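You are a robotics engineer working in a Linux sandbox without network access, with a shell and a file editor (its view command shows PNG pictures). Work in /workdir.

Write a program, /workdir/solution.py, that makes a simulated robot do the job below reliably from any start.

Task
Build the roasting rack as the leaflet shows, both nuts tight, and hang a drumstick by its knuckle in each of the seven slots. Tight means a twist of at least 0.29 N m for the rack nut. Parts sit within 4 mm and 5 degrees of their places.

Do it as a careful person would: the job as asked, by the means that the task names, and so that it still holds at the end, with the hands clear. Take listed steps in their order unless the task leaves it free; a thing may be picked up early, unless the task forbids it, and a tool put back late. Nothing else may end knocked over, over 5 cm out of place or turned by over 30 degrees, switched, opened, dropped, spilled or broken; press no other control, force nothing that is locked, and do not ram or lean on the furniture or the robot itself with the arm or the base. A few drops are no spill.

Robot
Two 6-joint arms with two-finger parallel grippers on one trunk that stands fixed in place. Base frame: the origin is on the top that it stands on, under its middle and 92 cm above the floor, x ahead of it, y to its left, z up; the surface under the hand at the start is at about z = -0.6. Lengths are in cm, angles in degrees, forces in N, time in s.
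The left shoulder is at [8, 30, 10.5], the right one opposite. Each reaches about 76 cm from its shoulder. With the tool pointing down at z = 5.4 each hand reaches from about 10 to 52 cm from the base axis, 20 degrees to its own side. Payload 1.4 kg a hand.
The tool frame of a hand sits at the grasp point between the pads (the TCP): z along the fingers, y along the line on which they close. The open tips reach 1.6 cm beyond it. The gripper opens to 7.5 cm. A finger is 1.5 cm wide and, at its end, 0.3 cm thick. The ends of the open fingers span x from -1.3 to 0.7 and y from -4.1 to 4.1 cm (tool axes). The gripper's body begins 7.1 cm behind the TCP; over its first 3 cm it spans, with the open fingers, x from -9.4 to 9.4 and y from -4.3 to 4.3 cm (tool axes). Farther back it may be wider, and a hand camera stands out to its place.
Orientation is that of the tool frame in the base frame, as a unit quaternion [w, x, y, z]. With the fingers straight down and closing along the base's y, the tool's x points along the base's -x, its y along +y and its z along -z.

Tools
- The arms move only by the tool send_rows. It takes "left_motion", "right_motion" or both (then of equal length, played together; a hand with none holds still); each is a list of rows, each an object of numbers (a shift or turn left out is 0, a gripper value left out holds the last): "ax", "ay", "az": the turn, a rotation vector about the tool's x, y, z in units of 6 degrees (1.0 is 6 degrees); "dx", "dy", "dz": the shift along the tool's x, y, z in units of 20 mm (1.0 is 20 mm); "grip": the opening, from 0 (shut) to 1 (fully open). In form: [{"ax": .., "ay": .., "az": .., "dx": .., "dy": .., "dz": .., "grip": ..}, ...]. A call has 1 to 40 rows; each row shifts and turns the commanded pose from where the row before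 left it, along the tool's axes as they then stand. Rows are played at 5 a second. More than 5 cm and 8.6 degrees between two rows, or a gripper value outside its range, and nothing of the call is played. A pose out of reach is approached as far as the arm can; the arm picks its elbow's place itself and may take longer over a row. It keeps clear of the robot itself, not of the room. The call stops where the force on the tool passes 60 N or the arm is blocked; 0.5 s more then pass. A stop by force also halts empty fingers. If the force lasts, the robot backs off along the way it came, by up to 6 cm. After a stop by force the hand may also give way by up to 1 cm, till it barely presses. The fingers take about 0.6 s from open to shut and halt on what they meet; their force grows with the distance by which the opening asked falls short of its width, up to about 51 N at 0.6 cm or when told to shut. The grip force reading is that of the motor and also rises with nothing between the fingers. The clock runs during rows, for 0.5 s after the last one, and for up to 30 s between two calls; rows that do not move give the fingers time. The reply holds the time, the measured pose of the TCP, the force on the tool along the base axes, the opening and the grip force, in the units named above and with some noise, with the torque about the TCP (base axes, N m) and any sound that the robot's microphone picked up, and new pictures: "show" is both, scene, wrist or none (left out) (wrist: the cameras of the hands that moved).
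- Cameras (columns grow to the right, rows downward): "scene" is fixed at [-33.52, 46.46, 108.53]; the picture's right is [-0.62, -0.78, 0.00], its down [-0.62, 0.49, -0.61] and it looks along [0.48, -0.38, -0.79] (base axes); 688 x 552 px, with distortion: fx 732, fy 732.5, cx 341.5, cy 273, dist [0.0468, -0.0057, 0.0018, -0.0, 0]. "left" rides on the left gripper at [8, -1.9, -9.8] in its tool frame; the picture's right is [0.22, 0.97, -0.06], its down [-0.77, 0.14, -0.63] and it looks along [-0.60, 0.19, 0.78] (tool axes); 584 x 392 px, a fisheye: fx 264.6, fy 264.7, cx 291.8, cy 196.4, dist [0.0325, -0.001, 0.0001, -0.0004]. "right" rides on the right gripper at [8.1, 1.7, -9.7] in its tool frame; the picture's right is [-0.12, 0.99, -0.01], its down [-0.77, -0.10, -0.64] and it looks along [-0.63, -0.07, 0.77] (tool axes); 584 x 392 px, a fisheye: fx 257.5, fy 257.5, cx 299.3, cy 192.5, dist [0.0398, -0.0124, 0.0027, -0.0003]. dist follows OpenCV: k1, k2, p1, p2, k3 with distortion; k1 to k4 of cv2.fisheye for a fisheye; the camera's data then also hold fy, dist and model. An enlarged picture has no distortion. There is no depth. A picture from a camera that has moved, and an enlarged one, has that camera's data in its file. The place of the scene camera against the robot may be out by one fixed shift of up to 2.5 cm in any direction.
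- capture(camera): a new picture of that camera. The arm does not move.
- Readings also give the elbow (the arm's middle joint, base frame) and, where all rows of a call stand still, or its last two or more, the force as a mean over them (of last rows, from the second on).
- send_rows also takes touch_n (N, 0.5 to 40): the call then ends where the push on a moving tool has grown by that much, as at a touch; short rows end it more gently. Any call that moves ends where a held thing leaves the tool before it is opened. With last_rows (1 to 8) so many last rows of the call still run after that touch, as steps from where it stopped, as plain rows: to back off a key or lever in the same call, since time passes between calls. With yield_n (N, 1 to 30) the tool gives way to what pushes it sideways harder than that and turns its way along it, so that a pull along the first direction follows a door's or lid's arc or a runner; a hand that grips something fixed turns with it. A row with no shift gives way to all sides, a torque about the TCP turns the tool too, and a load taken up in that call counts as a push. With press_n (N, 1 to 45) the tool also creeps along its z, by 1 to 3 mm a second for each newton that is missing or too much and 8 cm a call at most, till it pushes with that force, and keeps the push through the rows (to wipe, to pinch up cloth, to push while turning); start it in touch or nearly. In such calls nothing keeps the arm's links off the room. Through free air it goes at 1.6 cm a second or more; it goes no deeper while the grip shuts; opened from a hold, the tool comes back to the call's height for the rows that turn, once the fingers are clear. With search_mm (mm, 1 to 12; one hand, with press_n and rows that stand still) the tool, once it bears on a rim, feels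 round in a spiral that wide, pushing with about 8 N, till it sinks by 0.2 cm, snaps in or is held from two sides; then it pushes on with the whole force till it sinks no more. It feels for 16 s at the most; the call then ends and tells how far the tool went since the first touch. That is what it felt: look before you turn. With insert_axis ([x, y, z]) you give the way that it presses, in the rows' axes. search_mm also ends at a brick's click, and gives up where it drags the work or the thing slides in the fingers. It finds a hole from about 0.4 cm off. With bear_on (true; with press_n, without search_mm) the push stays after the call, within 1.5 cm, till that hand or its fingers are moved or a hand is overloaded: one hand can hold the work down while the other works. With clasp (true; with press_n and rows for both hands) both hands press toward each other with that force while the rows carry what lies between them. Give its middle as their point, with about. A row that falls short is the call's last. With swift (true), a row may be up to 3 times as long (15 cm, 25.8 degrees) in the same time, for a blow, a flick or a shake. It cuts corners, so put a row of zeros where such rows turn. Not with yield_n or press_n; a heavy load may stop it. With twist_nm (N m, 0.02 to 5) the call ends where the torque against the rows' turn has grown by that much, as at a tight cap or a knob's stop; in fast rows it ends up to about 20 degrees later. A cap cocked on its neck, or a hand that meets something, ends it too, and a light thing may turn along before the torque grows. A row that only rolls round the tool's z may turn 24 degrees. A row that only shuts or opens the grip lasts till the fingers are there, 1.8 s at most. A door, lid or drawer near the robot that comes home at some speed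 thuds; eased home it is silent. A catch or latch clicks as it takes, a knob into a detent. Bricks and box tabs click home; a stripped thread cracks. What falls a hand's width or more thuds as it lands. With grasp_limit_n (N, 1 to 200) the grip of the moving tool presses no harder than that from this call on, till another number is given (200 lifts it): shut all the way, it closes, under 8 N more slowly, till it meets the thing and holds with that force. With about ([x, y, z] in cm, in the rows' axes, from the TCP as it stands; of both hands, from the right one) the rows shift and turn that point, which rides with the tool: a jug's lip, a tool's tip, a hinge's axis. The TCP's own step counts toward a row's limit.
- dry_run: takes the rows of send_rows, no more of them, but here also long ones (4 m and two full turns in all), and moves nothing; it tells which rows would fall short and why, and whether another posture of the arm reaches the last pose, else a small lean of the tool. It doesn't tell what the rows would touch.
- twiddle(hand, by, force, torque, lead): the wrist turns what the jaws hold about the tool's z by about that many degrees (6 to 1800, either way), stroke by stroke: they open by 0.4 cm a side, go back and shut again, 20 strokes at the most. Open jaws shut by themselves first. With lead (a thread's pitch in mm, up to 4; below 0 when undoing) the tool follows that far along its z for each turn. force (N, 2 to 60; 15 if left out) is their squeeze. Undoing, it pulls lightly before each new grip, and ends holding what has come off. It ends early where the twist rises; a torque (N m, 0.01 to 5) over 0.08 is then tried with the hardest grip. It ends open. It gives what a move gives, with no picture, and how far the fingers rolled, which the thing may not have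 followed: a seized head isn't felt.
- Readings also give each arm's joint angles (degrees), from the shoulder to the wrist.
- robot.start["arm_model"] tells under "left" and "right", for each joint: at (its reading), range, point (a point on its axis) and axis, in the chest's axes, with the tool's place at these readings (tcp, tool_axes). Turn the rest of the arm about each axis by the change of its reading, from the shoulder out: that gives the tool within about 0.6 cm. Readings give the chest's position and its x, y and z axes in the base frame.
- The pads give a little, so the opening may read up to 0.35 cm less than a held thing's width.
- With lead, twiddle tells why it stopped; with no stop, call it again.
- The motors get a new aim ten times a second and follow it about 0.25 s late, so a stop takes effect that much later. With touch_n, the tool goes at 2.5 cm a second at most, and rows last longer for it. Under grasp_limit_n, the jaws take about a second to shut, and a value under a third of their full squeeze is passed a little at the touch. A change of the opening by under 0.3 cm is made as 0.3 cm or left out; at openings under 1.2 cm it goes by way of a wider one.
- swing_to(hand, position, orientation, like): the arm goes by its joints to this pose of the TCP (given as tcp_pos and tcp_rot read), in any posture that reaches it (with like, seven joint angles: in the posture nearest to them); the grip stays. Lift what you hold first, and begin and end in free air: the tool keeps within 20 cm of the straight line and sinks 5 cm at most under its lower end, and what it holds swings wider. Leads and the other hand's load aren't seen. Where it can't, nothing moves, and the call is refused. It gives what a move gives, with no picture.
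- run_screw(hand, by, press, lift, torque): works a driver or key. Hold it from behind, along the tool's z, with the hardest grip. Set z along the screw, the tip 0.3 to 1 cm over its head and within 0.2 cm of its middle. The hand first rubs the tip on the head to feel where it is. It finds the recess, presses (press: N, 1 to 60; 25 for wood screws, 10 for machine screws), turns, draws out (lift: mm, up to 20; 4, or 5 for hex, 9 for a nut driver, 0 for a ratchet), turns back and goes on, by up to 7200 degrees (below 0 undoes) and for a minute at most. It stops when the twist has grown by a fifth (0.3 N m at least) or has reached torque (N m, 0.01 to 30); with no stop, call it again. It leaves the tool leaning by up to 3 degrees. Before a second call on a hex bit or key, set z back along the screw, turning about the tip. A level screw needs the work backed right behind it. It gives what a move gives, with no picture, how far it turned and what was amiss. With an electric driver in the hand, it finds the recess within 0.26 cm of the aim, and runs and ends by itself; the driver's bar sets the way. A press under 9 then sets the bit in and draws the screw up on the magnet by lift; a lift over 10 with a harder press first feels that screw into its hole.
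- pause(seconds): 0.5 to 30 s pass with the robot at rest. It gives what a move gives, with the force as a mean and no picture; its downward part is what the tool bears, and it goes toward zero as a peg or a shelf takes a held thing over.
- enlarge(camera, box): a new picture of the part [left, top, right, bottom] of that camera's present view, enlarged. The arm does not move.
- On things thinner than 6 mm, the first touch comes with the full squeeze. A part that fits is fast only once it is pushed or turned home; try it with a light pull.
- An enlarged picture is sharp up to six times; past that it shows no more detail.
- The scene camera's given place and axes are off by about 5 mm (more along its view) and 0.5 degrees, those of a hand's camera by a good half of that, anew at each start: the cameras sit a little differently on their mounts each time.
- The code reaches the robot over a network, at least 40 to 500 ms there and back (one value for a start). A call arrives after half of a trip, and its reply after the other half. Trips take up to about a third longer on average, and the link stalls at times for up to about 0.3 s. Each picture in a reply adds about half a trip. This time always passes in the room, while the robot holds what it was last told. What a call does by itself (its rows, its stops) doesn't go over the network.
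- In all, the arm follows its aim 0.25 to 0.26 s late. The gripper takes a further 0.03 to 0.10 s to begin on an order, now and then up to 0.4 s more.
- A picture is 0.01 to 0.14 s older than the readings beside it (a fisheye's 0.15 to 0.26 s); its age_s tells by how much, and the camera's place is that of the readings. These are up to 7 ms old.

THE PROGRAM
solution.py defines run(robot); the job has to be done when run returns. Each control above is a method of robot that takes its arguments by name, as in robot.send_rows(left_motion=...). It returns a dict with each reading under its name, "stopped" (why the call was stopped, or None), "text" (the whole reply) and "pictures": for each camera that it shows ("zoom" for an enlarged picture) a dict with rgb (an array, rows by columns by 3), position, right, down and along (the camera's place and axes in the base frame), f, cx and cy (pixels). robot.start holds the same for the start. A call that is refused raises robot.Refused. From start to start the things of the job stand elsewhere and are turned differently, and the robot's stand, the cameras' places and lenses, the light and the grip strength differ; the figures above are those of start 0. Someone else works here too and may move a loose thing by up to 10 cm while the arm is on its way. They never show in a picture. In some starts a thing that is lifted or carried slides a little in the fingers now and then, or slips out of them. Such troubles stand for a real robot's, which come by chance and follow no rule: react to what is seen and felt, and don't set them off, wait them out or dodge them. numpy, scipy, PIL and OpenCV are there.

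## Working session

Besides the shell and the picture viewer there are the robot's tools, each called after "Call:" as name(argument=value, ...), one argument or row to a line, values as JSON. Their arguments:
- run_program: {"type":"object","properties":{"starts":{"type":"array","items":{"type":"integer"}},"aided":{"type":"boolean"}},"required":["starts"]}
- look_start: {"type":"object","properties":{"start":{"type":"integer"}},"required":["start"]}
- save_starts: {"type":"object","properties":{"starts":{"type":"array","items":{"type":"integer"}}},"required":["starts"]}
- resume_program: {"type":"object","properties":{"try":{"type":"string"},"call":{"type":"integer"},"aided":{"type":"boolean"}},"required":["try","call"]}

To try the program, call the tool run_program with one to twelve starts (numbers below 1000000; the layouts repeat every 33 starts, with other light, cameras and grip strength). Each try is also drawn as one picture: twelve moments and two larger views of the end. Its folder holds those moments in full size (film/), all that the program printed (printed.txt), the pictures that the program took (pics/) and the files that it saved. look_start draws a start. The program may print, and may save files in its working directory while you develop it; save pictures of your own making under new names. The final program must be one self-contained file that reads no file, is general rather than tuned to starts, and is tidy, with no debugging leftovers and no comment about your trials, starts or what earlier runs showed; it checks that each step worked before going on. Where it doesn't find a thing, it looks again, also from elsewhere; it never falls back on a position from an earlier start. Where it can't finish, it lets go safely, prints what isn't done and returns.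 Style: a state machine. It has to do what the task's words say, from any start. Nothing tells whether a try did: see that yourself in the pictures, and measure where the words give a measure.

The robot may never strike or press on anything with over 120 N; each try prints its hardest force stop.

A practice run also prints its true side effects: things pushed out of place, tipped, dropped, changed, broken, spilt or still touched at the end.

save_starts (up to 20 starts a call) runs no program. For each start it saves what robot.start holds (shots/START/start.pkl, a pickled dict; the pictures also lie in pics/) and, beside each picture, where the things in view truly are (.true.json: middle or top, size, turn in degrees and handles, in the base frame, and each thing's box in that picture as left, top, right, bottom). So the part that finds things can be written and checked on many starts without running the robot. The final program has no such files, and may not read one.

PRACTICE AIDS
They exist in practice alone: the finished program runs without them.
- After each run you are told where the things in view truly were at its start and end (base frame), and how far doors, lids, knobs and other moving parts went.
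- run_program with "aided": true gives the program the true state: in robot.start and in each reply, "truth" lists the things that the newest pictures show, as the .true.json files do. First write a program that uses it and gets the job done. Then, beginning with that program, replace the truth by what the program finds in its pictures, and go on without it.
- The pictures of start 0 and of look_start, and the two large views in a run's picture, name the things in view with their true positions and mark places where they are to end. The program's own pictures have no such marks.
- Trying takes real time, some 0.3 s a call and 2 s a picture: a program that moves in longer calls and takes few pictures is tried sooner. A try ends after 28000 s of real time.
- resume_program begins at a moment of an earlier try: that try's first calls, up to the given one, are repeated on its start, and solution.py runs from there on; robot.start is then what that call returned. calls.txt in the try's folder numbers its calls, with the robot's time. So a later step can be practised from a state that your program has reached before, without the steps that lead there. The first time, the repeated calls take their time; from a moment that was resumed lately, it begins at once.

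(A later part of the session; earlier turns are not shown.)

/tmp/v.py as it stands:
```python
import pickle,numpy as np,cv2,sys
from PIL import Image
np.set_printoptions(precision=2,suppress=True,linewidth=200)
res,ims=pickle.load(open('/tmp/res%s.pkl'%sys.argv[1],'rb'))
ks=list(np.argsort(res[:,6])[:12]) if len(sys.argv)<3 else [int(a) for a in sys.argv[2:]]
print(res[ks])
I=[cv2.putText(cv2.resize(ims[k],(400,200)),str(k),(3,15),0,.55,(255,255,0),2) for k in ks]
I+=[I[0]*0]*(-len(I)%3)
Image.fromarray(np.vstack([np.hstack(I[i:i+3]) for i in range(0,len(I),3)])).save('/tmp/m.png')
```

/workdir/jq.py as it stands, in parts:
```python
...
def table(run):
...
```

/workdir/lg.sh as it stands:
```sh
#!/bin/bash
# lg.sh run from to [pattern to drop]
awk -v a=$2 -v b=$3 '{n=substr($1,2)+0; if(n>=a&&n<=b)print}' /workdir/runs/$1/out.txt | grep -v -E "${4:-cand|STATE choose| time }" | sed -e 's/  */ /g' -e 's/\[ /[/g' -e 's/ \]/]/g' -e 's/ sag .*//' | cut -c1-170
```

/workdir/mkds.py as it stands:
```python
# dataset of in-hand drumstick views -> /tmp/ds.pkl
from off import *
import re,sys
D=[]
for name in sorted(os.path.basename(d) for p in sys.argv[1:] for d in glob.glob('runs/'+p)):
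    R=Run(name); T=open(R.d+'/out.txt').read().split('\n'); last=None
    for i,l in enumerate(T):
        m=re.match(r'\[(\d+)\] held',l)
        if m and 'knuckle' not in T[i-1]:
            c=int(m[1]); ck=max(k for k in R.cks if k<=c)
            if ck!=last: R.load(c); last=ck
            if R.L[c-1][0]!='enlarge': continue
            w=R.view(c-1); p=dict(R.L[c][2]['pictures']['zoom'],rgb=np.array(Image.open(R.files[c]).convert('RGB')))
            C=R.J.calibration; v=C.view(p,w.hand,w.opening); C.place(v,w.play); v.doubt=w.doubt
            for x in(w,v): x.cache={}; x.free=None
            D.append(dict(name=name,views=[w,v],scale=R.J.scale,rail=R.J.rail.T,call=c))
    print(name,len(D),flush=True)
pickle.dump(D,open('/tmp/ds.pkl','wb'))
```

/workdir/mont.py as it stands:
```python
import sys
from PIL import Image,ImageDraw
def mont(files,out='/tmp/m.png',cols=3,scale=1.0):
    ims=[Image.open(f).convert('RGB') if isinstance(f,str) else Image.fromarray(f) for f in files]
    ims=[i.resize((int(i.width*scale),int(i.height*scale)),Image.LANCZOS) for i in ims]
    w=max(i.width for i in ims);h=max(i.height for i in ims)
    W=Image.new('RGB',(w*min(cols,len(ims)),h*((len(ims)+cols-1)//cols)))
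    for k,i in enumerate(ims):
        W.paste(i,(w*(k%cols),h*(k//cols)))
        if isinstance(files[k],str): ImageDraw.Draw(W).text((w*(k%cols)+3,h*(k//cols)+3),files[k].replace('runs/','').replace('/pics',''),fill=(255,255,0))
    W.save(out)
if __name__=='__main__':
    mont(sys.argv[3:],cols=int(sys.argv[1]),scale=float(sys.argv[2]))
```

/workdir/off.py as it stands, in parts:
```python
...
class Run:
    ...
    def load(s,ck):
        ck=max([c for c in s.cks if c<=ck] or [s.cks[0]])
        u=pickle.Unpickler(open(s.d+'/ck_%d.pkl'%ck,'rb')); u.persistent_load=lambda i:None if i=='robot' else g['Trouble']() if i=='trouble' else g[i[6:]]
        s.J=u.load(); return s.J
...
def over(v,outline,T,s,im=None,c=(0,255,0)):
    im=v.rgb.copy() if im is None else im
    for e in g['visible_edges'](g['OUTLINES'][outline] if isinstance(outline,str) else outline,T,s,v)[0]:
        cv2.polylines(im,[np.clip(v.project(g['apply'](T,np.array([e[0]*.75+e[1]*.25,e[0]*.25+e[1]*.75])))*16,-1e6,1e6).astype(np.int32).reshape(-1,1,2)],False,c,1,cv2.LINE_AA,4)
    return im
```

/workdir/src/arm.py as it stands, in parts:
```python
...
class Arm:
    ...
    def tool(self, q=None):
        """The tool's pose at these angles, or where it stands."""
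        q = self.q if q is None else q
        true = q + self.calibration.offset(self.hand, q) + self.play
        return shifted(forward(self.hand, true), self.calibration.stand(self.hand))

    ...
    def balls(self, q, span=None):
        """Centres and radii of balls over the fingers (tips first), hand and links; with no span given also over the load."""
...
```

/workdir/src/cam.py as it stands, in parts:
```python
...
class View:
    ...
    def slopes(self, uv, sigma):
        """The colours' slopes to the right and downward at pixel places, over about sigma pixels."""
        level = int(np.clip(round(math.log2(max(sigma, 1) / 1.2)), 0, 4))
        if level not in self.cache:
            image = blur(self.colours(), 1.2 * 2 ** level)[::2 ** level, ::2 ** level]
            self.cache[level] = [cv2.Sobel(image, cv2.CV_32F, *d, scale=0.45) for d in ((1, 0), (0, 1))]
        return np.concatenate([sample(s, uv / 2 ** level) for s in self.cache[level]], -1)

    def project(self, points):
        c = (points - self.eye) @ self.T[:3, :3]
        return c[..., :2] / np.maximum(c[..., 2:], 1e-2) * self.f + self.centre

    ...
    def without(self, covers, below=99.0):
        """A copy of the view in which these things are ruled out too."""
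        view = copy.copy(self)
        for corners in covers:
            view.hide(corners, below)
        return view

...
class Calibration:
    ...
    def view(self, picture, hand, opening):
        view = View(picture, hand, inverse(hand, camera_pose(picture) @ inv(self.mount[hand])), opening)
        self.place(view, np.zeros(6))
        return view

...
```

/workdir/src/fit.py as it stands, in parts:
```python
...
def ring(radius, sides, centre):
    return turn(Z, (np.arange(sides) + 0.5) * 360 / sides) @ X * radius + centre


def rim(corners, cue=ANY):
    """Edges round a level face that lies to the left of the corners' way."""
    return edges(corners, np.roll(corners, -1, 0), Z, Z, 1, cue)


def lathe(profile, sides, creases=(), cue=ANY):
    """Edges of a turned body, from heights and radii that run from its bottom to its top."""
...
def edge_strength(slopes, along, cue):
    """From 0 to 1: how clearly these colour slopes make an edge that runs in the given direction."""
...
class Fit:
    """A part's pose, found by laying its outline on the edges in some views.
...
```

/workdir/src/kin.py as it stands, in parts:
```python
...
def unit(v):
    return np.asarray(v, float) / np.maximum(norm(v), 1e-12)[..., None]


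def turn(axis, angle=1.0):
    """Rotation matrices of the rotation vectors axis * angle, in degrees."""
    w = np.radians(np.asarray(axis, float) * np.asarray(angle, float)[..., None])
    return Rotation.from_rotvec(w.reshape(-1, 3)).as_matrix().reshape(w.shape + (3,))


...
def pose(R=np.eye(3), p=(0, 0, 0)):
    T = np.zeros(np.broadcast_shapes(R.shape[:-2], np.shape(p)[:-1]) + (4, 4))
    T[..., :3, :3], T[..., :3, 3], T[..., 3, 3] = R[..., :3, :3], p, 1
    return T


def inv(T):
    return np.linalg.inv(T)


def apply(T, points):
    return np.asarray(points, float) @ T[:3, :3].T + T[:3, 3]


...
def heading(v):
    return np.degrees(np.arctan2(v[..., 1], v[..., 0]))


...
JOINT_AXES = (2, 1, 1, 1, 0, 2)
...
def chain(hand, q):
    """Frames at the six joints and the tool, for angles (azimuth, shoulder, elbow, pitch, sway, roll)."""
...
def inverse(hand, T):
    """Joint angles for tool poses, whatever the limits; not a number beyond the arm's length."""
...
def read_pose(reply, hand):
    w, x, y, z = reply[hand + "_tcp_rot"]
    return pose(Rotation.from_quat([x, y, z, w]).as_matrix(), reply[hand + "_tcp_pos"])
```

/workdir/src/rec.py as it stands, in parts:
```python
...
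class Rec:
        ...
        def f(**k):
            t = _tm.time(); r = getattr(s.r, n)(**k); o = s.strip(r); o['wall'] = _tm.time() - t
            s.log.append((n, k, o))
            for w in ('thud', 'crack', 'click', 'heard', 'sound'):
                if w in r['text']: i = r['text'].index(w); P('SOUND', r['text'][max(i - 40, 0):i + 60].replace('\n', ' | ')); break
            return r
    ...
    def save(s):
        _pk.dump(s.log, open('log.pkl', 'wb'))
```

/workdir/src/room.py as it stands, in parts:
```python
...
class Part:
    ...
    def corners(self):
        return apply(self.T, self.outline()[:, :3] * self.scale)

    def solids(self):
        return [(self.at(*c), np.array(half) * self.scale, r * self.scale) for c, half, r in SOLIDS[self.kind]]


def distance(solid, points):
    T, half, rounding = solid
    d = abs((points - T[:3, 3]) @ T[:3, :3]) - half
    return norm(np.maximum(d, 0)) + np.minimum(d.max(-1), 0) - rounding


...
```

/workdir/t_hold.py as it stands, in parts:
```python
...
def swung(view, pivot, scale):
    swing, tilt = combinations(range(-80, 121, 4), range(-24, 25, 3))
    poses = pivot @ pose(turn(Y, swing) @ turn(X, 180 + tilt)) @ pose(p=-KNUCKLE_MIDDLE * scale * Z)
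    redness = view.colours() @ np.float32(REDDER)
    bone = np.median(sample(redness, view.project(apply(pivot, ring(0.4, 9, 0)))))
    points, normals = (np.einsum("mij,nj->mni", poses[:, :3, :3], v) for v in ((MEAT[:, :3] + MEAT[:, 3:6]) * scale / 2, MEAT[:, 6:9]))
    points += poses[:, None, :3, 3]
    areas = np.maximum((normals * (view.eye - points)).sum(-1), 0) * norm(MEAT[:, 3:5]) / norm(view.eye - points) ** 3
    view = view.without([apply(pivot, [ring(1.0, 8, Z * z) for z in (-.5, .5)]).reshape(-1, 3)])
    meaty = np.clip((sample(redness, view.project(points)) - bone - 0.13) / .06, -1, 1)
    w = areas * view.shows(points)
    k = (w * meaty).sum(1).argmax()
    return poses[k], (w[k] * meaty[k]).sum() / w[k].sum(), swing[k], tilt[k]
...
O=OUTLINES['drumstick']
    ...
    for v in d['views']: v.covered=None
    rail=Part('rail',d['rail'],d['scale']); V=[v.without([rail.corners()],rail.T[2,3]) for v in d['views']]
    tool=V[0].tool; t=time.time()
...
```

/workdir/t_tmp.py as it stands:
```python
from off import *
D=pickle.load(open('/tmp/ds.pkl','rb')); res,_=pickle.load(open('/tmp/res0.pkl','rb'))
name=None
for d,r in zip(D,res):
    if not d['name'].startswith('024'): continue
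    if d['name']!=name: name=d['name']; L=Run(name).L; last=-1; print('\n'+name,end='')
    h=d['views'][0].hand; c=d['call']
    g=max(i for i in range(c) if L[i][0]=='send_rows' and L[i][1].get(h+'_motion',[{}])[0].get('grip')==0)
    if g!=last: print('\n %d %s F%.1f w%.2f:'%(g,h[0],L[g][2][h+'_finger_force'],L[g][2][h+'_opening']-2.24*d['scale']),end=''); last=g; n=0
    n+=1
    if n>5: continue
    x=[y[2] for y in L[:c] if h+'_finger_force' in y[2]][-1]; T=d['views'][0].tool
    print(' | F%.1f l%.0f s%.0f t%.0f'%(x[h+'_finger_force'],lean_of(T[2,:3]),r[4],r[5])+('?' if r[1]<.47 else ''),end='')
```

```bash
cd /workdir && sed -i "s/rail=R.J.rail.T,call=c/rail=R.J.rail.T,call=c,hung=[p.T for p in R.J.room.fitted('drumstick')]/; s/x.free=None/x.covered=None/" mkds.py && python mkds.py '023*' '024*' | tail -1 && python - <<'E'
s=open('t_hold.py').read()
s=s.replace("V=[v.without([rail.corners()],rail.T[2,3]) for","V=[v.without([rail.corners()],rail.T[2,3]).without([apply(T,O[:,:3]*d['scale']*(1.1,1.1,1)) for T in d['hung']],rail.T[2,3]) for")
s=s.replace("view = view.without([apply(pivot, [ring(1.0, 8, Z * z) for z in (-.5, .5)]).reshape(-1, 3)])","view = view.without([apply(pivot, np.vstack([ring(1.0, 8, Z * z) for z in (-.5, .5)]))])")
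open('t_hold.py','w').write(s)
E
python t_hold.py 0 | head -7; python /tmp/v.py 0
```

```text
024_start65 179
[[  0.    -0.01 -56.   -21.   -57.96 -25.91   0.35   0.19  34.    -0.5   -0.11   0.21   0.26]
 [  8.9    0.24 -16.8  -15.   -16.13 -19.9    0.49   0.27  52.9   -0.4   -0.05   0.41   0.31]
 [ 44.5    0.53  12.     0.    14.06  -6.13   0.73   0.41  82.5   -0.2   -0.02   0.58   0.36]
 [ 89.     0.68  24.     3.    23.3   -0.78   0.8    0.46 114.    -0.09   0.02   0.69   0.41]
 [133.5    0.83  36.     6.    37.36   2.56   0.89   0.51 122.5    0.07   0.04   0.81   0.44]
 [169.1    0.93  68.4   21.    71.58  15.47   0.95   0.59 129.1    0.28   0.07   1.     0.48]
 [178.     1.    88.    24.    93.05  23.04   1.     0.67 140.     0.88   0.15   1.63   0.5 ]]
[[178.     0.63  -4.    18.    -5.98 -17.98   0.35   0.19 134.     0.28  -0.05   1.07   0.44]
 [169.     0.48 -56.     0.   -57.96  -5.48   0.41   0.24  70.     0.13   0.03   1.04   0.33]
 [154.     0.46 -24.     6.   -19.83  -4.64   0.44   0.25  81.    -0.44   0.03   0.51   0.36]
 [138.     0.19 -28.    18.   -29.7  -18.9    0.47   0.26  86.     0.3   -0.04   0.98   0.35]
 [173.     0.31  -8.    18.    -6.94 -18.43   0.47   0.23 122.     0.05  -0.05   0.99   0.43]
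 [ 50.     0.78 -28.     0.   -25.89  -0.18   0.47   0.27  85.    -0.16   0.01   0.41   0.38]
 [ 11.     0.55 -48.   -15.   -48.91   8.31   0.47   0.26  53.     0.07  -0.01   0.92   0.3 ]
 [ 94.     0.16 -28.     3.   -20.39  -2.83   0.48   0.22  91.    -0.38  -0.07   0.53   0.35]
 [ 51.     0.8  -24.     0.   -22.64  -0.03   0.49   0.27  86.    -0.23   0.02   0.53   0.38]
 [  9.     0.47 -24.     0.   -20.04  -1.6    0.49   0.29 100.    -0.22  -0.02   0.83   0.38]
 [161.     0.61 -16.    15.   -15.6  -13.71   0.5    0.27 104.     0.21   0.04   0.63   0.39]
 [ 95.     0.49 -16.     6.   -15.72  -4.53   0.5    0.27 104.     0.     0.08   0.52   0.37]]
```

View /tmp/m.png

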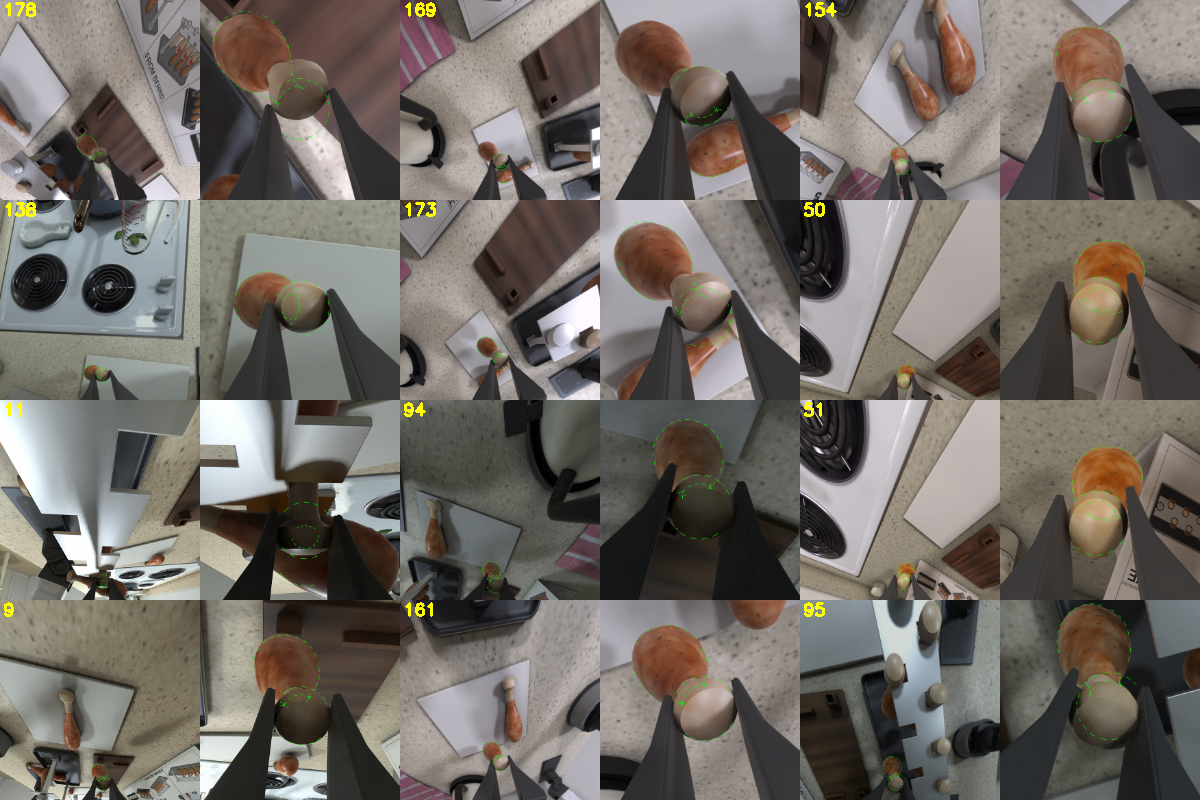

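```bash
cd /workdir && python t_tmp.py | grep -E "^ (700|742|779|816|629|773|715|667|753)"
```

```text
 667 r F4.2 w0.04: | F3.6 l10 s21 t3 | F3.7 l19 s20 t3
 700 l F3.0 w0.06: | F2.4 l30 s31 t-1 | F3.0 l40 s31 t-1 | F2.9 l48 s38 t-2? | F5.4 l37 s43 t-2? | F5.1 l41 s44 t-2?
 742 r F2.5 w0.07: | F1.4 l11 s8 t4? | F4.2 l22 s20 t0 | F4.6 l19 s22 t2 | F4.4 l27 s23 t1
 779 r F3.3 w0.06: | F3.7 l20 s33 t-1 | F2.8 l32 s34 t-1
 816 r F6.1 w0.01: | F5.0 l10 s23 t1 | F5.3 l23 s26 t1
 629 r F2.3 w0.06: | F2.6 l10 s18 t-7? | F6.3 l17 s21 t-6 | F5.8 l2 s17 t-7? | F6.3 l15 s20 t-6 | F5.8 l29 s19 t-6
 773 r F3.5 w0.02: | F1.9 l37 s32 t19 | F4.0 l33 s59 t22 | F4.0 l91 s71 t10? | F3.8 l41 s57 t14 | F3.8 l32 s60 t16
 667 l F1.3 w0.10: | F4.7 l10 s9 t7 | F4.4 l21 s9 t7 | F4.5 l26 s9 t7 | F4.3 l31 s9 t7 | F4.9 l40 s15 t5
 715 r F1.1 w0.06: | F5.1 l-2 s40 t3 | F4.9 l40 s37 t3?
 715 r F6.6 w0.04: | F4.4 l20 s44 t-2? | F4.3 l2 s27 t-3 | F4.4 l27 s26 t-3
 753 r F6.9 w0.04: | F4.3 l7 s-20 t-5? | F4.0 l64 s44 t-15? | F3.9 l29 s43 t-15? | F3.8 l-17 s4 t-7? | F4.1 l39 s13 t-9?
```

```bash
cd /workdir
for r in runs/024* ; do echo == $r; awk '/STATE/{on=($3=="fit_nut")} on&&/stroke|above|below|circled/' $r/out.txt | sed -e 's/ sag.*//' -e 's/  */ /g' -e 's/\[ /[/g' -e 's/ \]/]/g' -e 's/^\[[0-9]*\] //' -e 's/stroke [-0-9]* [-0-9]*/\nS/' -e 's/0\././g' -e 's/above/a/;s/below/b/;s/circled/c/' | tr '\n' ' ' | sed 's/ S/\n S/g' | cut -c1-420; echo; done 2>&1 | grep -v '^$'
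```

```text
== runs/024_start33
 S .26 a [-.14 -.05 .48] a [-.05 .09 .34] a [.01 . .41] b [. .07 -.71] [.7 1.4 .1] 
 S .26 
== runs/024_start35
 S .26 a [-.05 -.02 .32] b [-.06 .03 -.71] [1.8 -.2 .9] 
 S .17 a [-.02 -.2 .26] a [.01 .01 .25] b [-.09 .04 -.55] [1.2 -.9 1.1] 
== runs/024_start42
 S .34 a [-.06 -.29 .6] a [.02 .02 .36] b [-.19 -.18 -.6] [.3 .8 3.2] 
 S .50 a [.08 -.06 .4] a [-.03 -.04 .54] b [.31 -.19 .09] [.7 -2.2 4.5] c [.45 -.06 .04] [.5 -1.9 3.8] c [.58 -.1 .04] [.9 -2.1 2.5] c [.72 . .02] [1.5 -2.6 4.3] c [.84 .14 .01] [.7 -3.9 3.9] a [-.62 -.14 .58] a [.56 .15 .18] a [.09 -.03 .37] b [.17 -.12 -.07] [1.8 -2.5 3.6] c [.3 -.11 -.09] [.4 -2.8 2.8] c [.56 -.08 -.06] [.6 -3.2 3.9] c [.62 -.02 -.05] [.5 -3.8 4.1] c [.73 .12 -.08] [-.2 -2.5 3.2] a [.02 -.03 .3] b
== runs/024_start45
== runs/024_start49
== runs/024_start56
 S .26 a [.04 -.25 .48] a [-.03 .06 .31] b [-.02 -.06 -.73] [1.8 1.3 .9] 
 S .26 a [.1 -.03 .3] b [.05 .05 -.85] [2.5 -1.9 2.1] 
== runs/024_start58
 S .26 a [-.1 . .35] a [.08 -.02 .45] b [-.12 .06 -.68] [.7 .6 1.5] 
 S .34 a [-.07 -.16 .42] a [-.01 .07 .41] b [. -.07 -.55] [1.6 -2.5 1.9] 
== runs/024_start65
 S .26 a [.06 .04 .38] b [.01 -.04 -.76] [1.7 -1.5 1.8] 
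 S .34 a [. -.03 .39] b [-.07 -.11 -.68] [1.8 .1 3.4] 
```

```bash
cd /workdir && cat > t_k.py <<'E'
from off import *
import re
for r in sorted(glob.glob('runs/024*'))+['runs/023_start4']:
    for l in open(r+'/out.txt').read().replace('\n ',' ').split('\n'):
        m=re.match(r'\[(\d+)\] wrench ([\d.]+) \[(.*?)\] ([-\d.]+) ([\d.]+) (\[.*\])',l)
        if m:
            t=np.array(m[3].split(),float)
            if t.max()>.2: print(r[5:],m[1],m[2],' '.join('%d'%(100*x) for x in t[-12:]),m[6])
E
python t_k.py | cut -c1-130 | awk '{c[$1]++; if(c[$1]<=4)print}'; cat jq.py
```

```text
024_start33 383 7.50 -3 0 0 1 16 24 28 35 33 21 23 25 [-1.  -1.5 13.3]
024_start33 397 8.00 17 28 37 31 30 33 [ 1.2 -1.3 16.3]
024_start33 456 8.50 39 30 31 32 30 [ 0.6 -1.5 20. ]
024_start35 398 6.75 -1 6 15 28 35 34 40 42 [-2.  -1.4 20.4]
024_start35 581 7.00 -1 5 18 26 34 42 39 [ 1.  -0.5 11.7]
024_start42 363 7.03 -1 28 23 28 28 32 30 28 33 [-1.1 -0.7 11.5]
024_start42 379 7.33 27 17 -2 26 32 12 10 11 [-1.8 -0.5 14.8]
024_start42 392 7.64 36 33 33 26 21 [-3.1 -2.2 18. ]
024_start42 406 7.94 46 33 28 20 12 [-3.2 -2.6 20.1]
024_start56 331 5.78 4 -2 17 36 33 38 44 [-1.8 -1.7 18.7]
024_start56 458 5.67 -1 1 -1 -2 4 25 27 38 44 [-1.8  0.6 17.4]
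024_start58 326 6.67 -1 3 7 27 37 35 42 42 [-2.7 -2.7 15. ]
024_start58 505 6.67 2 3 11 7 9 23 28 35 34 41 43 [-1.4  1.7 12.1]
024_start65 378 6.00 3 0 -1 35 32 41 35 45 55 [-2.2  0.6 20.4]
024_start65 531 6.14 1 7 34 39 49 [-1.2 -2.7 11.6]
# jq.py run from to : commanded vs read joint angles per call
import sys,pickle
exec(open('/workdir/src/kin.py').read())
np.set_printoptions(precision=2,suppress=True,linewidth=220)
def table(run):
    L=pickle.load(open(f'/workdir/runs/{run}/log.pkl','rb')); C={h:read_pose(L[0][2],h) for h in SIDE}; out=[]
    for i,(n,k,r) in enumerate(L):
        if n=='swing_to': C[k['hand']]=read_pose({k['hand']+'_tcp_pos':k['position'],k['hand']+'_tcp_rot':k['orientation']},k['hand'])
        if n=='send_rows':
            h='left' if 'left_motion' in k else 'right'; rows=k[h+'_motion']
            for w in rows: C[h]=C[h]@pose(turn(np.array([w['ax'],w['ay'],w['az']])*6),np.array([w['dx'],w['dy'],w['dz']])*2)
            out.append((i,h,len(rows),inverse(h,C[h]),inverse(h,read_pose(r,h)),r,rows[0].get('grip')))
    return out
if __name__=='__main__':
    for i,h,n,c,q,r,g in table(sys.argv[1]):
        if int(sys.argv[2])<=i<=int(sys.argv[3]):
            f=lambda v,d=1:' '.join('%.*f'%(d,x) for x in v)
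            print(i,h[0],n,'q',f(q),'| c-q',f(c-q),'| p',f(r[h+'_tcp_pos']),'| F',f(r[h+'_wrist_force'],0),'tz %.2f'%r[h+'_ft_torque'][2],'op %.2f'%r[h+'_opening'],'' if g is None else 'G%.1f'%(g*7.5),r['stopped'] or '')
```

```bash
cd /workdir && cat > t_k.py <<'E'
from jq import *
import glob
def jac(h,q):
    F=chain(h,q); ax=np.array([f[:3,a] for f,a in zip(F,JOINT_AXES)])
    return np.c_[np.cross(ax,[F[6][:3,3]-f[:3,3] for f in F[:6]])/100,ax]
for run in ('024_start35','024_start42','024_start56','024_start58','024_start65'):
    A=[];B=[]
    for i,h,n,c,q,r,g in table(run):
        w=np.r_[r[h+'_wrist_force'],r[h+'_ft_torque']]
        if abs(c-q).max()<40: A.append(c-q); B.append(-jac(h,q)@w)
    A=np.array(A);B=np.array(B); K=(A*B).sum(0)/(A*A).sum(0)
    print(run,K*57.3,'res',(B-A*K).std(0))
for i,h,n,c,q,r,g in table('024_start42'):
    if h=='left' and n==12:
        J=jac(h,q)[:,:3]; C=J.T@np.diag(1/(K*57.3))@J*100; print(i,q,'compliance cm/N',C[2]); break
E
python t_k.py
```

```text
024_start35 [10.56 57.83 70.39 -6.55  6.28  7.04] res [0.2  0.71 0.59 0.41 0.16 0.07]
024_start42 [13.55 51.84 64.99 -3.06  4.63  7.48] res [0.24 0.73 0.53 0.46 0.16 0.08]
024_start56 [ 4.76 35.36 26.41 -2.15  2.49  4.51] res [0.2  0.67 0.91 0.42 0.13 0.08]
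024_start58 [ 2.09 41.13 21.61 -0.44  3.38  4.21] res [0.22 0.82 1.13 0.4  0.17 0.09]
024_start65 [ 5.05 49.53 36.41  1.63  3.78  5.79] res [0.23 0.58 0.91 0.37 0.15 0.08]
89 [-50.72  32.29  66.4   39.87 -28.16 -25.06] compliance cm/N [ 0.84 -1.33  1.89]
```

```bash
cd /workdir && cat > t_k.py <<'E'
from jq import *
import glob
def jac(h,q):
    F=chain(h,q); ax=np.array([f[:3,a] for f,a in zip(F,JOINT_AXES)])
    return np.c_[np.cross(ax,[F[6][:3,3]-f[:3,3] for f in F[:6]])/100,ax]
A=[];B=[]
for run in ('024_start35','024_start42','024_start56','024_start58','024_start65','024_start33'):
    for i,h,n,c,q,r,g in table(run):
        w=np.r_[r[h+'_wrist_force'],r[h+'_ft_torque']]
        if abs(c-q).max()<40 and w[2]>8: A.append(c-q); B.append(-jac(h,q)@w)
A=np.array(A);B=np.array(B); K=(A*B).sum(0)/(A*A).sum(0)
print(len(A),K*57.3,'res',(B-A*K).std(0),'rms',np.sqrt((A*A).mean(0)),np.sqrt((B*B).mean(0)), 'inv',(B*B).sum(0)/(A*B).sum(0)*57.3)
K=np.array([80,80,80,10,10,10])
for i,h,n,c,q,r,g in table('024_start42'):
    if h=='left' and n==12 and i>400:
        J=jac(h,q)[:,:3]; C=J.T@np.diag(1/K)@J*100; print(i,q,c-q,'compliance cm/N',C[2],np.diag(C))
E
python t_k.py | head -6
```

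```text
400 [ 2.86 78.8  70.57  5.71 11.45  8.13] res [0.23 0.54 0.5  0.3  0.16 0.08] rms [0.4  2.09 2.99 1.73 0.99 1.62] [0.23 2.93 3.72 0.35 0.28 0.24] inv [364.27  81.66  71.88  23.88  22.52   9.04]
484 [-60.05  15.66  76.28  78.56  28.44  67.13] [ 0.52  0.08  0.91 -0.01 -0.99 -0.39] compliance cm/N [ 0.1  -0.04  0.26] [0.46 0.62 0.26]
485 [-59.87  15.76  76.15  78.38  28.36  66.91] [ 0.57 -0.21  1.28 -0.02 -1.01 -0.42] compliance cm/N [ 0.11 -0.04  0.26] [0.46 0.62 0.26]
486 [-59.52  15.62  76.37  78.1   28.16  66.65] [ 0.44 -0.24  1.31  0.08 -0.9  -0.41] compliance cm/N [ 0.11 -0.04  0.26] [0.46 0.62 0.26]
487 [-59.26  15.43  76.67  77.85  28.11  66.35] [ 0.4  -0.24  1.25  0.14 -0.93 -0.36] compliance cm/N [ 0.11 -0.04  0.26] [0.46 0.62 0.26]
506 [-61.91  14.45  78.86  76.78  32.26  68.38] [ 0.48 -0.15  0.87 -0.13 -0.65 -0.34] compliance cm/N [ 0.12 -0.04  0.27] [0.43 0.62 0.27]
```

```bash
cd /workdir && ./lg.sh 024_start42 455 535 "cand|STATE choose| time |circled" | cut -c1-135 | head -44
```

```text
[460] miss [-0.25 0.02 -0.14] [-1.9 0.9 0.8]
[461] open -0.07 25.10
[462] stroke -250 -380 0.50
[465] fit60 nut [29.07 -0.55 17.71] d [0.09 -0.01 0.07] [-0.01 1.22 0.01] sup 0.76 0.45 46 LL
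[468] fit61 nut [28.75 -0.14 17.9] d [0.13 -0. 0.09] [-0.02 1.32 0.01] sup 0.87 0.52 46 LL
[468] fit62 rail [26.84 -12.88 14.83] d [0.1 -0.11 -0.03] [0.17 0.13 -0.34] sup 0.77 0.48 257 LLLL
[468] fit63 stud [28.84 -0.23 0.44] d [-0.08 0.12 -0.01] [-0. -0. -0.] sup 0.92 0.50 76 LL
[469] fit64 nut [28.76 -0.14 17.9] d [0.13 -0. 0.09] [-0.01 1.15 0.01] sup 0.85 0.49 27 LL
[469] fit65 stud [28.81 -0.22 0.44] d [-0.03 0.01 -0.] [-0. -0. -0.] sup 1.00 0.51 38 L
[476] fit66 nut [28.86 -0.32 16.52] d [0.13 0.01 0.09] [0.02 1.34 -0.01] sup 0.78 0.49 46 LL
[476] above [0.08 -0.06 0.4]
[482] fit67 nut [28.74 -0.31 16.67] d [0.1 0. 0.08] [0.02 1.45 -0.01] sup 0.80 0.51 46 LL
[482] above [-0.03 -0.04 0.54]
[483] below [0.31 -0.19 0.09] [0.7 -2.2 4.5]
[490] fit68 nut [29.02 -0.13 18.15] d [0.02 0.02 0.01] [0.09 5.43 -0.06] sup 0.71 0.39 42 LL
[490] fit69 stud [28.83 -0.16 0.44] d [0.02 0.06 0.] [-0. 0. 0.] sup 0.95 0.50 38 L
[493] fit70 nut [28.18 -0.34 16.71] d [0.39 -0.02 -0.4] [0.18 7.07 -0.13] sup 0.82 0.47 38 LL
[493] above [-0.62 -0.14 0.58]
[498] fit71 nut [29.36 -0.05 16.31] d [0.04 0. 0.04] [0.03 5.47 -0.02] sup 0.73 0.38 45 LL
[498] above [0.56 0.15 0.18]
[504] fit72 nut [28.89 -0.23 16.5] d [0.09 0.01 0.08] [0.04 5.83 -0.03] sup 0.72 0.39 43 LL
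[504] above [0.09 -0.03 0.37]
[505] below [0.17 -0.12 -0.07] [1.8 -2.5 3.6]
[512] fit73 nut [28.9 -0.24 18.29] d [-0.02 0.03 -0.01] [0.04 6.13 -0.03] sup 0.74 0.37 42 LL
[512] fit74 stud [28.86 -0.15 0.44] d [0.03 0. 0.] [-0. -0. -0.] sup 0.89 0.46 38 L
[517] fit75 nut [28.84 -0.24 16.43] d [0.02 0.01 0.02] [0.15 5.81 -0.1] sup 0.70 0.35 47 LL
[517] above [0.02 -0.03 0.3]
[518] below [0.15 -0.23 0.01] [1.1 -2.9 4.7]
[525] fit76 nut [28.44 -0.25 18.45] d [0.24 -0.01 -0.44] [0.06 8.9 -0.04] sup 0.82 0.50 38 LL
[525] fit77 stud [28.86 -0.14 0.44] d [0. 0.01 0.] [-0. -0. -0.] sup 1.00 0.46 38 L
[532] fit78 nut [28.77 -0.25 16.46] d [0.21 -0.01 -0.37] [0.11 8.99 -0.08] sup 0.74 0.44 39 LL
[532] above [-0.06 -0.06 0.33]
[533] below [0.11 -0.11 -0.45] [0.2 -3.1 1.8]
```

```bash
cd /workdir && python - <<'E'
from PIL import Image
import numpy as np,cv2
I=[]
for n in (61,65,67,70,72,78):
    im=np.array(Image.open('runs/024_start42/fit%03d.jpg'%n))[:,-584:]
    I.append(cv2.putText(np.ascontiguousarray(im[90:490,92:492]),str(n),(3,15),0,.6,(255,255,0),2))
Image.fromarray(np.vstack([np.hstack(I[:3]),np.hstack(I[3:])])).save('/tmp/m.png')
E
```

```text
(no output)
```

View /tmp/m.png

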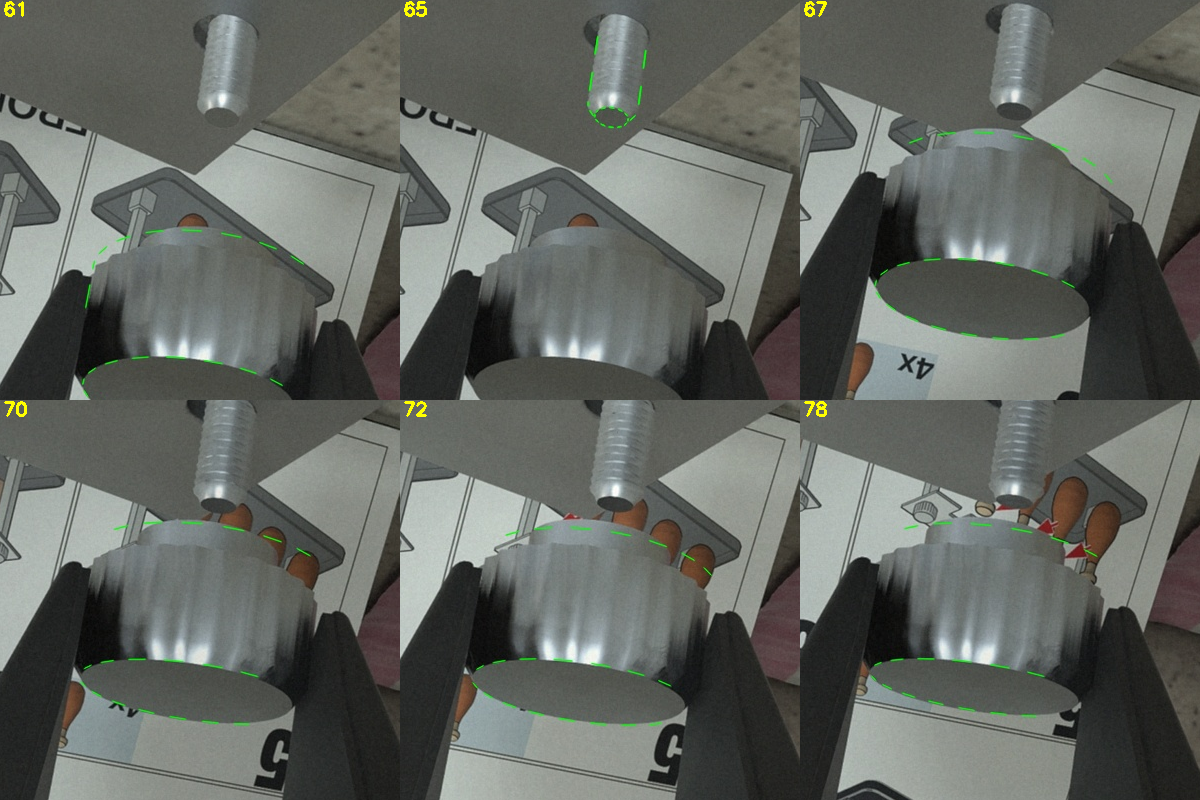

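```bash
cd /workdir && cat > t_n.py <<'E'
from off import *
R=Run('024_start42',460); s=R.J.scale; print(s)
TOP=np.repeat(rim(ring(1.16,24,Z*1.8)),2,0)
ims=[]
for c,p in ((482,(28.74,-.31,16.67)),(476,(28.86,-.32,16.52)),(504,(28.89,-.23,16.5))):
    v=R.view(c); fr=v.tool@pose(p=.7*Z)
    f=Fit(TOP,[v],pose(p=p),s,fr,(.3,.1,.3,1,4,1)); f=Fit(TOP,[v],f.T,s,fr,(.3,.1,.3,1,4,1)); T=f.T
    print(c,T[:3,3],T[:3,2],f.support,(inv(v.tool)@T)[:3,3])
    e=apply(inv(T),v.eye); a=heading(e)+np.linspace(-75,75,40)
    zs,rs=np.arange(-.5,1.2,.02),np.arange(.6,1.4,.02); S=np.zeros((len(zs),len(rs)))
    for i,z in enumerate(zs):
        for j,r in enumerate(rs):
            uv=v.project(apply(T,(turn(Z,a)@X*r+z*Z)*s)); S[i,j]=edge_strength(v.slopes((uv[1:]+uv[:-1])/2,1),unit(uv[1:]-uv[:-1]),np.zeros(3)).mean()
    i,j=np.nonzero(S==ndimage.maximum_filter(S,9)); o=np.argsort(-S[i,j])[:4]; print([(round(zs[a],2),round(rs[b],2),round(S[a,b],2)) for a,b in zip(i[o],j[o])])
    O=lathe(((0,0),(0,.8),(.6,.8),(.6,1.3),(1.65,1.3),(1.8,1.16),(1.8,0)),20,(3,5))
    ims.append(over(v,O,T,s)[130:480,92:492])
Image.fromarray(np.hstack(ims)).save('/tmp/m.png')
E
python t_n.py | sed 's/np.float64//g'
```

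```text
1.0461340954722274
482 [28.97 -0.24 16.59] [-0.01 -0.    1.  ] 0.9473684210526315 [0.63 0.   2.21]
[((0.12), (0.76), (0.68)), ((0.62), (1.28), (0.39)), ((0.42), (1.28), (0.23)), ((-0.3), (0.6), (0.19))]
476 [29.08 -0.26 16.44] [-0.  0.  1.] 0.9473684210526315 [0.61 0.   2.23]
[((0.1), (0.74), (0.69)), ((0.6), (1.24), (0.41)), ((-0.2), (0.6), (0.21)), ((0.32), (0.72), (0.18))]
504 [29.14 -0.18 16.43] [0.01 0.01 1.  ] 1.0 [ 0.7  -0.01  2.16]
[((0.14), (0.8), (0.65)), ((0.6), (1.22), (0.36)), ((-0.1), (0.88), (0.31)), ((-0.4), (0.96), (0.24))]
```

View /tmp/m.png

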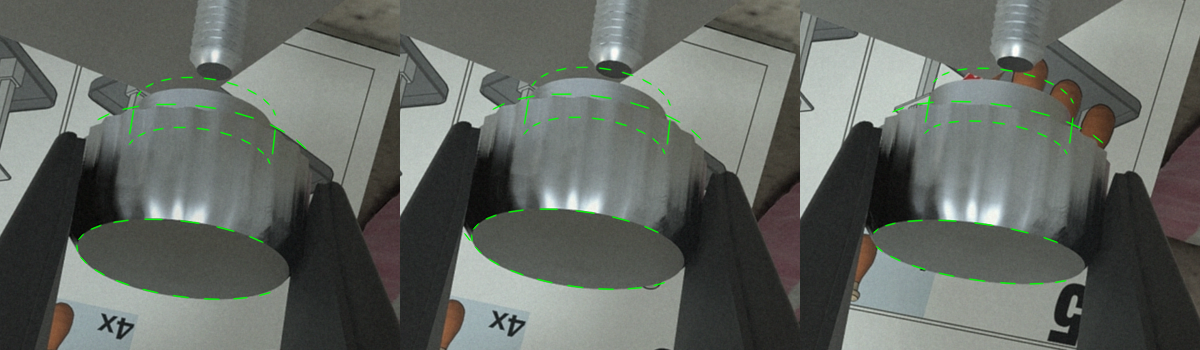

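```bash
cd /workdir && python - <<'E'
import json,glob
rows=[]
for d in sorted(glob.glob('shots/*'),key=lambda d:int(d.split('/')[1]))[:33]:
    S={}
    for f in glob.glob(d+'/**/*.true.json',recursive=True):
        j=json.load(open(f)); j=j if isinstance(j,list) else j.get('things',j)
        for t in j: S[t['name']]=t.get('size')
    rows.append((S.get('drip tray',[0])[0],S.get('rack nut'),S.get('rack post'),S.get('slotted rail'),d[6:]))
for r in sorted(rows,key=lambda r:r[0])[::3]: print(r)
E
grep -h "seen nut" runs/024*/out.txt | awk '{print $NF}' | tr '\n' ' '
```

```text
(26.9, [2.4, 2.4, 1.6], [1.1, 1.1, 13.9], [24.8, 5.6, 0.3], '10')
(27.6, [2.5, 2.5, 1.6], [1.1, 1.1, 14.3], [25.5, 5.7, 0.3], '12')
(27.8, [2.5, 2.5, 1.6], [1.1, 1.1, 14.4], [25.6, 5.7, 0.3], '25')
(28.0, [2.5, 2.5, 1.6], [1.2, 1.2, 14.5], [25.8, 5.8, 0.3], '5')
(28.4, [2.5, 2.5, 1.7], [1.2, 1.2, 14.7], [26.3, 5.9, 0.3], '4')
(28.6, [2.6, 2.6, 1.7], [1.2, 1.2, 14.8], [26.5, 5.9, 0.3], '14')
(28.8, [2.6, 2.6, 1.7], [1.2, 1.2, 14.9], [26.6, 6.0, 0.3], '24')
(29.3, [2.6, 2.6, 1.7], [1.2, 1.2, 15.2], [27.1, 6.1, 0.3], '28')
(30.2, [2.7, 2.7, 1.8], [1.3, 1.3, 15.6], [27.9, 6.3, 0.3], '30')
(30.7, [2.7, 2.7, 1.8], [1.3, 1.3, 15.9], [28.3, 6.3, 0.3], '15')
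(31.3, [2.8, 2.8, 1.8], [1.3, 1.3, 16.2], [28.9, 6.5, 0.3], '23')
-0.05] 0.03] -0.03] ] -0.05] 0.14] ] 0.04] -0.03] -0.06] -0.06] ] 0.03] 0.04] 0.01] 
```

```bash
cd /workdir && ls runs/024_start35 | grep -v -E "^fit|^ck_"; ls runs/024_start35/film | head -20; grep -h "\] rail \[" runs/024*/out.txt runs/023*/out.txt | cut -c1-60; grep -h " home " runs/024*/out.txt | cut -c1-70 | head -24
```

```text
cal.pkl
calls.txt
film
film.png
log.pkl
out.txt
pics
printed.txt
solution.py
00_0s.png
01_46s.png
02_73s.png
03_156s.png
04_227s.png
05_315s.png
06_392s.png
07_540s.png
08_748s.png
09_980s.png
10_1087s.png
11_1215s.png
[188] rail [-0.03  0.13 14.2 ] [-0.31 -0.14 -0.52]
[162] rail [-0.06  0.01 14.24] [-0.28 -0.37 -0.41]
[153] rail [-0.03  0.05 14.2 ] [-0.39 -0.14  0.14]
[180] rail [ 0.04  0.01 14.2 ] [-0.43 -0.06  0.04]
[160] rail [ 0.    0.07 14.23] [-0.33 -0.08  0.09]
[221] rail [ 0.02  0.1  14.11] [ 0.37 -0.08  0.04]
[199] rail [-0.05 -0.12 14.22] [ 1.88 -0.12  0.21]
[190] rail [-0.04 -0.06 14.25] [0.09 0.05 0.51]
[189] rail [-0.05  0.12 14.2 ] [-0.21  0.07 -0.13]
[199] rail [-0.02  0.11 14.18] [-0.46 -0.23  0.03]
[177] rail [-0.04 -0.02 14.21] [ 1.01 -0.04  0.53]
[90] home [ 0.12 -0.01 -0.18] [0.3 1.6 9.4]
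[127] home [ 0.15 -0.07 -0.19] [0.  1.7 9.4]
[183] home [ 0.21 -0.14 -0.05  0.17 -0.14 -0.06] [0.5 1.1 4.7]
[84] home [-0.08 -0.   -0.08] [ 0.8 -0.3  8.5]
[126] home [-0.05 -0.27  0.11] [ 0.2 -1.6  5.5]
[157] home [ 0.09 -0.02 -0.06  0.12 -0.01  0.01] [0.2 1.2 4.7]
[82] home [-0.07 -0.09 -0.12] [-0.4  1.   7.4]
[116] home [-0.02 -0.37 -0.06] [ 1.3 -1.8  3.3]
[148] home [ 0.1  -0.07 -0.04  0.07 -0.07 -0.02] [-0.2  1.1  3.5]
[362] home [ 0.05  0.11 -0.05] [1.3 2.7 5.2]
[78] home [ 0.13  0.01 -0.2 ] [-0.1 -1.1  8.2]
[309] home [ 0.64 -1.64  0.15] [ 0.9 -3.6  5.6]
[91] home [ 0.01 -0.06 -0.04] [ 1.1  1.2 10.1]
[116] home [ 0.02  0.03 -0.1 ] [-0.1  1.2 11.6]
[175] home [-0.08 -0.18 -0.02 -0.02 -0.17  0.01] [0.7 1.5 2.8]
[94] home [-0.3  -0.14 -0.06] [-1.   1.4 10.1]
[122] home [-0.02 -0.03 -0.06] [-0.8 -0.6 11. ]
[155] home [ 0.07  0.04 -0.07  0.07  0.04 -0.13] [-0.1 -2.4  5.7]
[98] home [ 0.77  0.47 -0.15] [-0.8  0.6  6. ]
[156] home [ 0.23  0.06 -0.11] [-2.   0.4 10.8]
[183] home [ 0.07 -0.12 -0.09] [-0.5  0.7 11. ]
[216] home [ 0.25 -0.01 -0.13  0.28 -0.01 -0.09] [2.2 0.  3.2]
```

```bash
cd /workdir && python jq.py 024_start58 738 747 | cut -c1-170; cat > t_tmp2.py <<'E'
from off import *
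R=Run('024_start58',737); J=R.J; arm=J.arms[1]
for c in (739,742,746):
    q=inverse('right',read_pose(R.L[c][2],'right')); C,r=arm.balls(q[None],4.0)
    for p in J.room.parts:
        d=np.min([distance(s,C[0])-r for s in p.solids()],0); k=d.argmin()
        if d[k]<1.5: print(c,p.kind,p.seat,'%.2f'%d[k],k,apply(inv(arm.tool(q)),C[0,k]),r[k])
E
python t_tmp2.py
```

```text
738 r 1 q 70.8 -0.5 90.3 83.5 -35.0 -81.2 | c-q -0.3 -0.1 0.4 -0.5 -0.2 0.5 | p 21.0 -5.2 19.5 | F 1 -3 -2 tz 0.04 op 4.03 G4.0 
739 r 20 q 5.5 -35.0 141.2 63.2 30.6 52.7 | c-q -0.7 0.1 0.6 -0.8 0.6 0.7 | p 19.2 -23.2 7.5 | F 1 1 0 tz -0.04 op 4.03  
742 r 7 q 5.3 -33.6 149.9 51.5 33.6 52.1 | c-q -0.3 1.4 2.1 -0.9 -3.1 0.5 | p 19.6 -22.4 3.8 | F -1 -3 10 tz 0.09 op 4.03  
743 r 1 q 5.4 -34.0 150.2 51.3 33.8 52.0 | c-q -0.5 1.7 1.9 -0.2 -3.3 1.1 | p 19.6 -22.3 3.8 | F 0 -3 10 tz 0.07 op 4.03  
744 r 1 q 5.2 -33.7 150.1 51.4 33.8 52.1 | c-q -0.5 2.0 2.2 0.0 -4.2 1.4 | p 19.6 -22.4 3.7 | F -0 -3 12 tz 0.07 op 4.03  
745 r 1 q 4.9 -33.2 150.3 51.3 34.6 52.4 | c-q -0.1 2.0 2.3 0.2 -5.0 1.3 | p 19.5 -22.2 3.6 | F -0 -4 12 tz 0.04 op 4.03  
746 r 1 q 5.3 -33.1 150.2 51.3 34.5 52.2 | c-q -0.1 2.2 2.3 0.3 -4.8 1.6 | p 19.5 -22.2 3.6 | F -1 -5 13 tz 0.10 op 4.03  
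747 r 1 q 5.4 -32.4 150.3 51.6 35.5 52.5 | c-q -0.3 1.5 2.3 -0.1 -5.9 1.2 | p 19.1 -21.9 3.6 | F -2 -3 10 tz 0.08 op 2.62 G0.0 
739 rail 0 0.88 20 [-7.   3.8 -5.3] 1.8
739 post 12.1 0.80 20 [-7.   3.8 -5.3] 1.8
739 nut 12.1 0.36 20 [-7.   3.8 -5.3] 1.8
742 rail 0 -0.40 20 [-7.   3.8 -5.3] 1.8
742 drumstick None 0.81 3 [ 0.3  -2.15  1.2 ] 0.4
742 post 12.1 -0.14 20 [-7.   3.8 -5.3] 1.8
742 nut 12.1 0.22 20 [-7.   3.8 -5.3] 1.8
746 rail 0 -0.41 20 [-7.   3.8 -5.3] 1.8
746 drumstick None 0.61 3 [ 0.3  -2.15  1.2 ] 0.4
746 post 12.1 -0.26 20 [-7.   3.8 -5.3] 1.8
746 nut 12.1 0.19 20 [-7.   3.8 -5.3] 1.8
```

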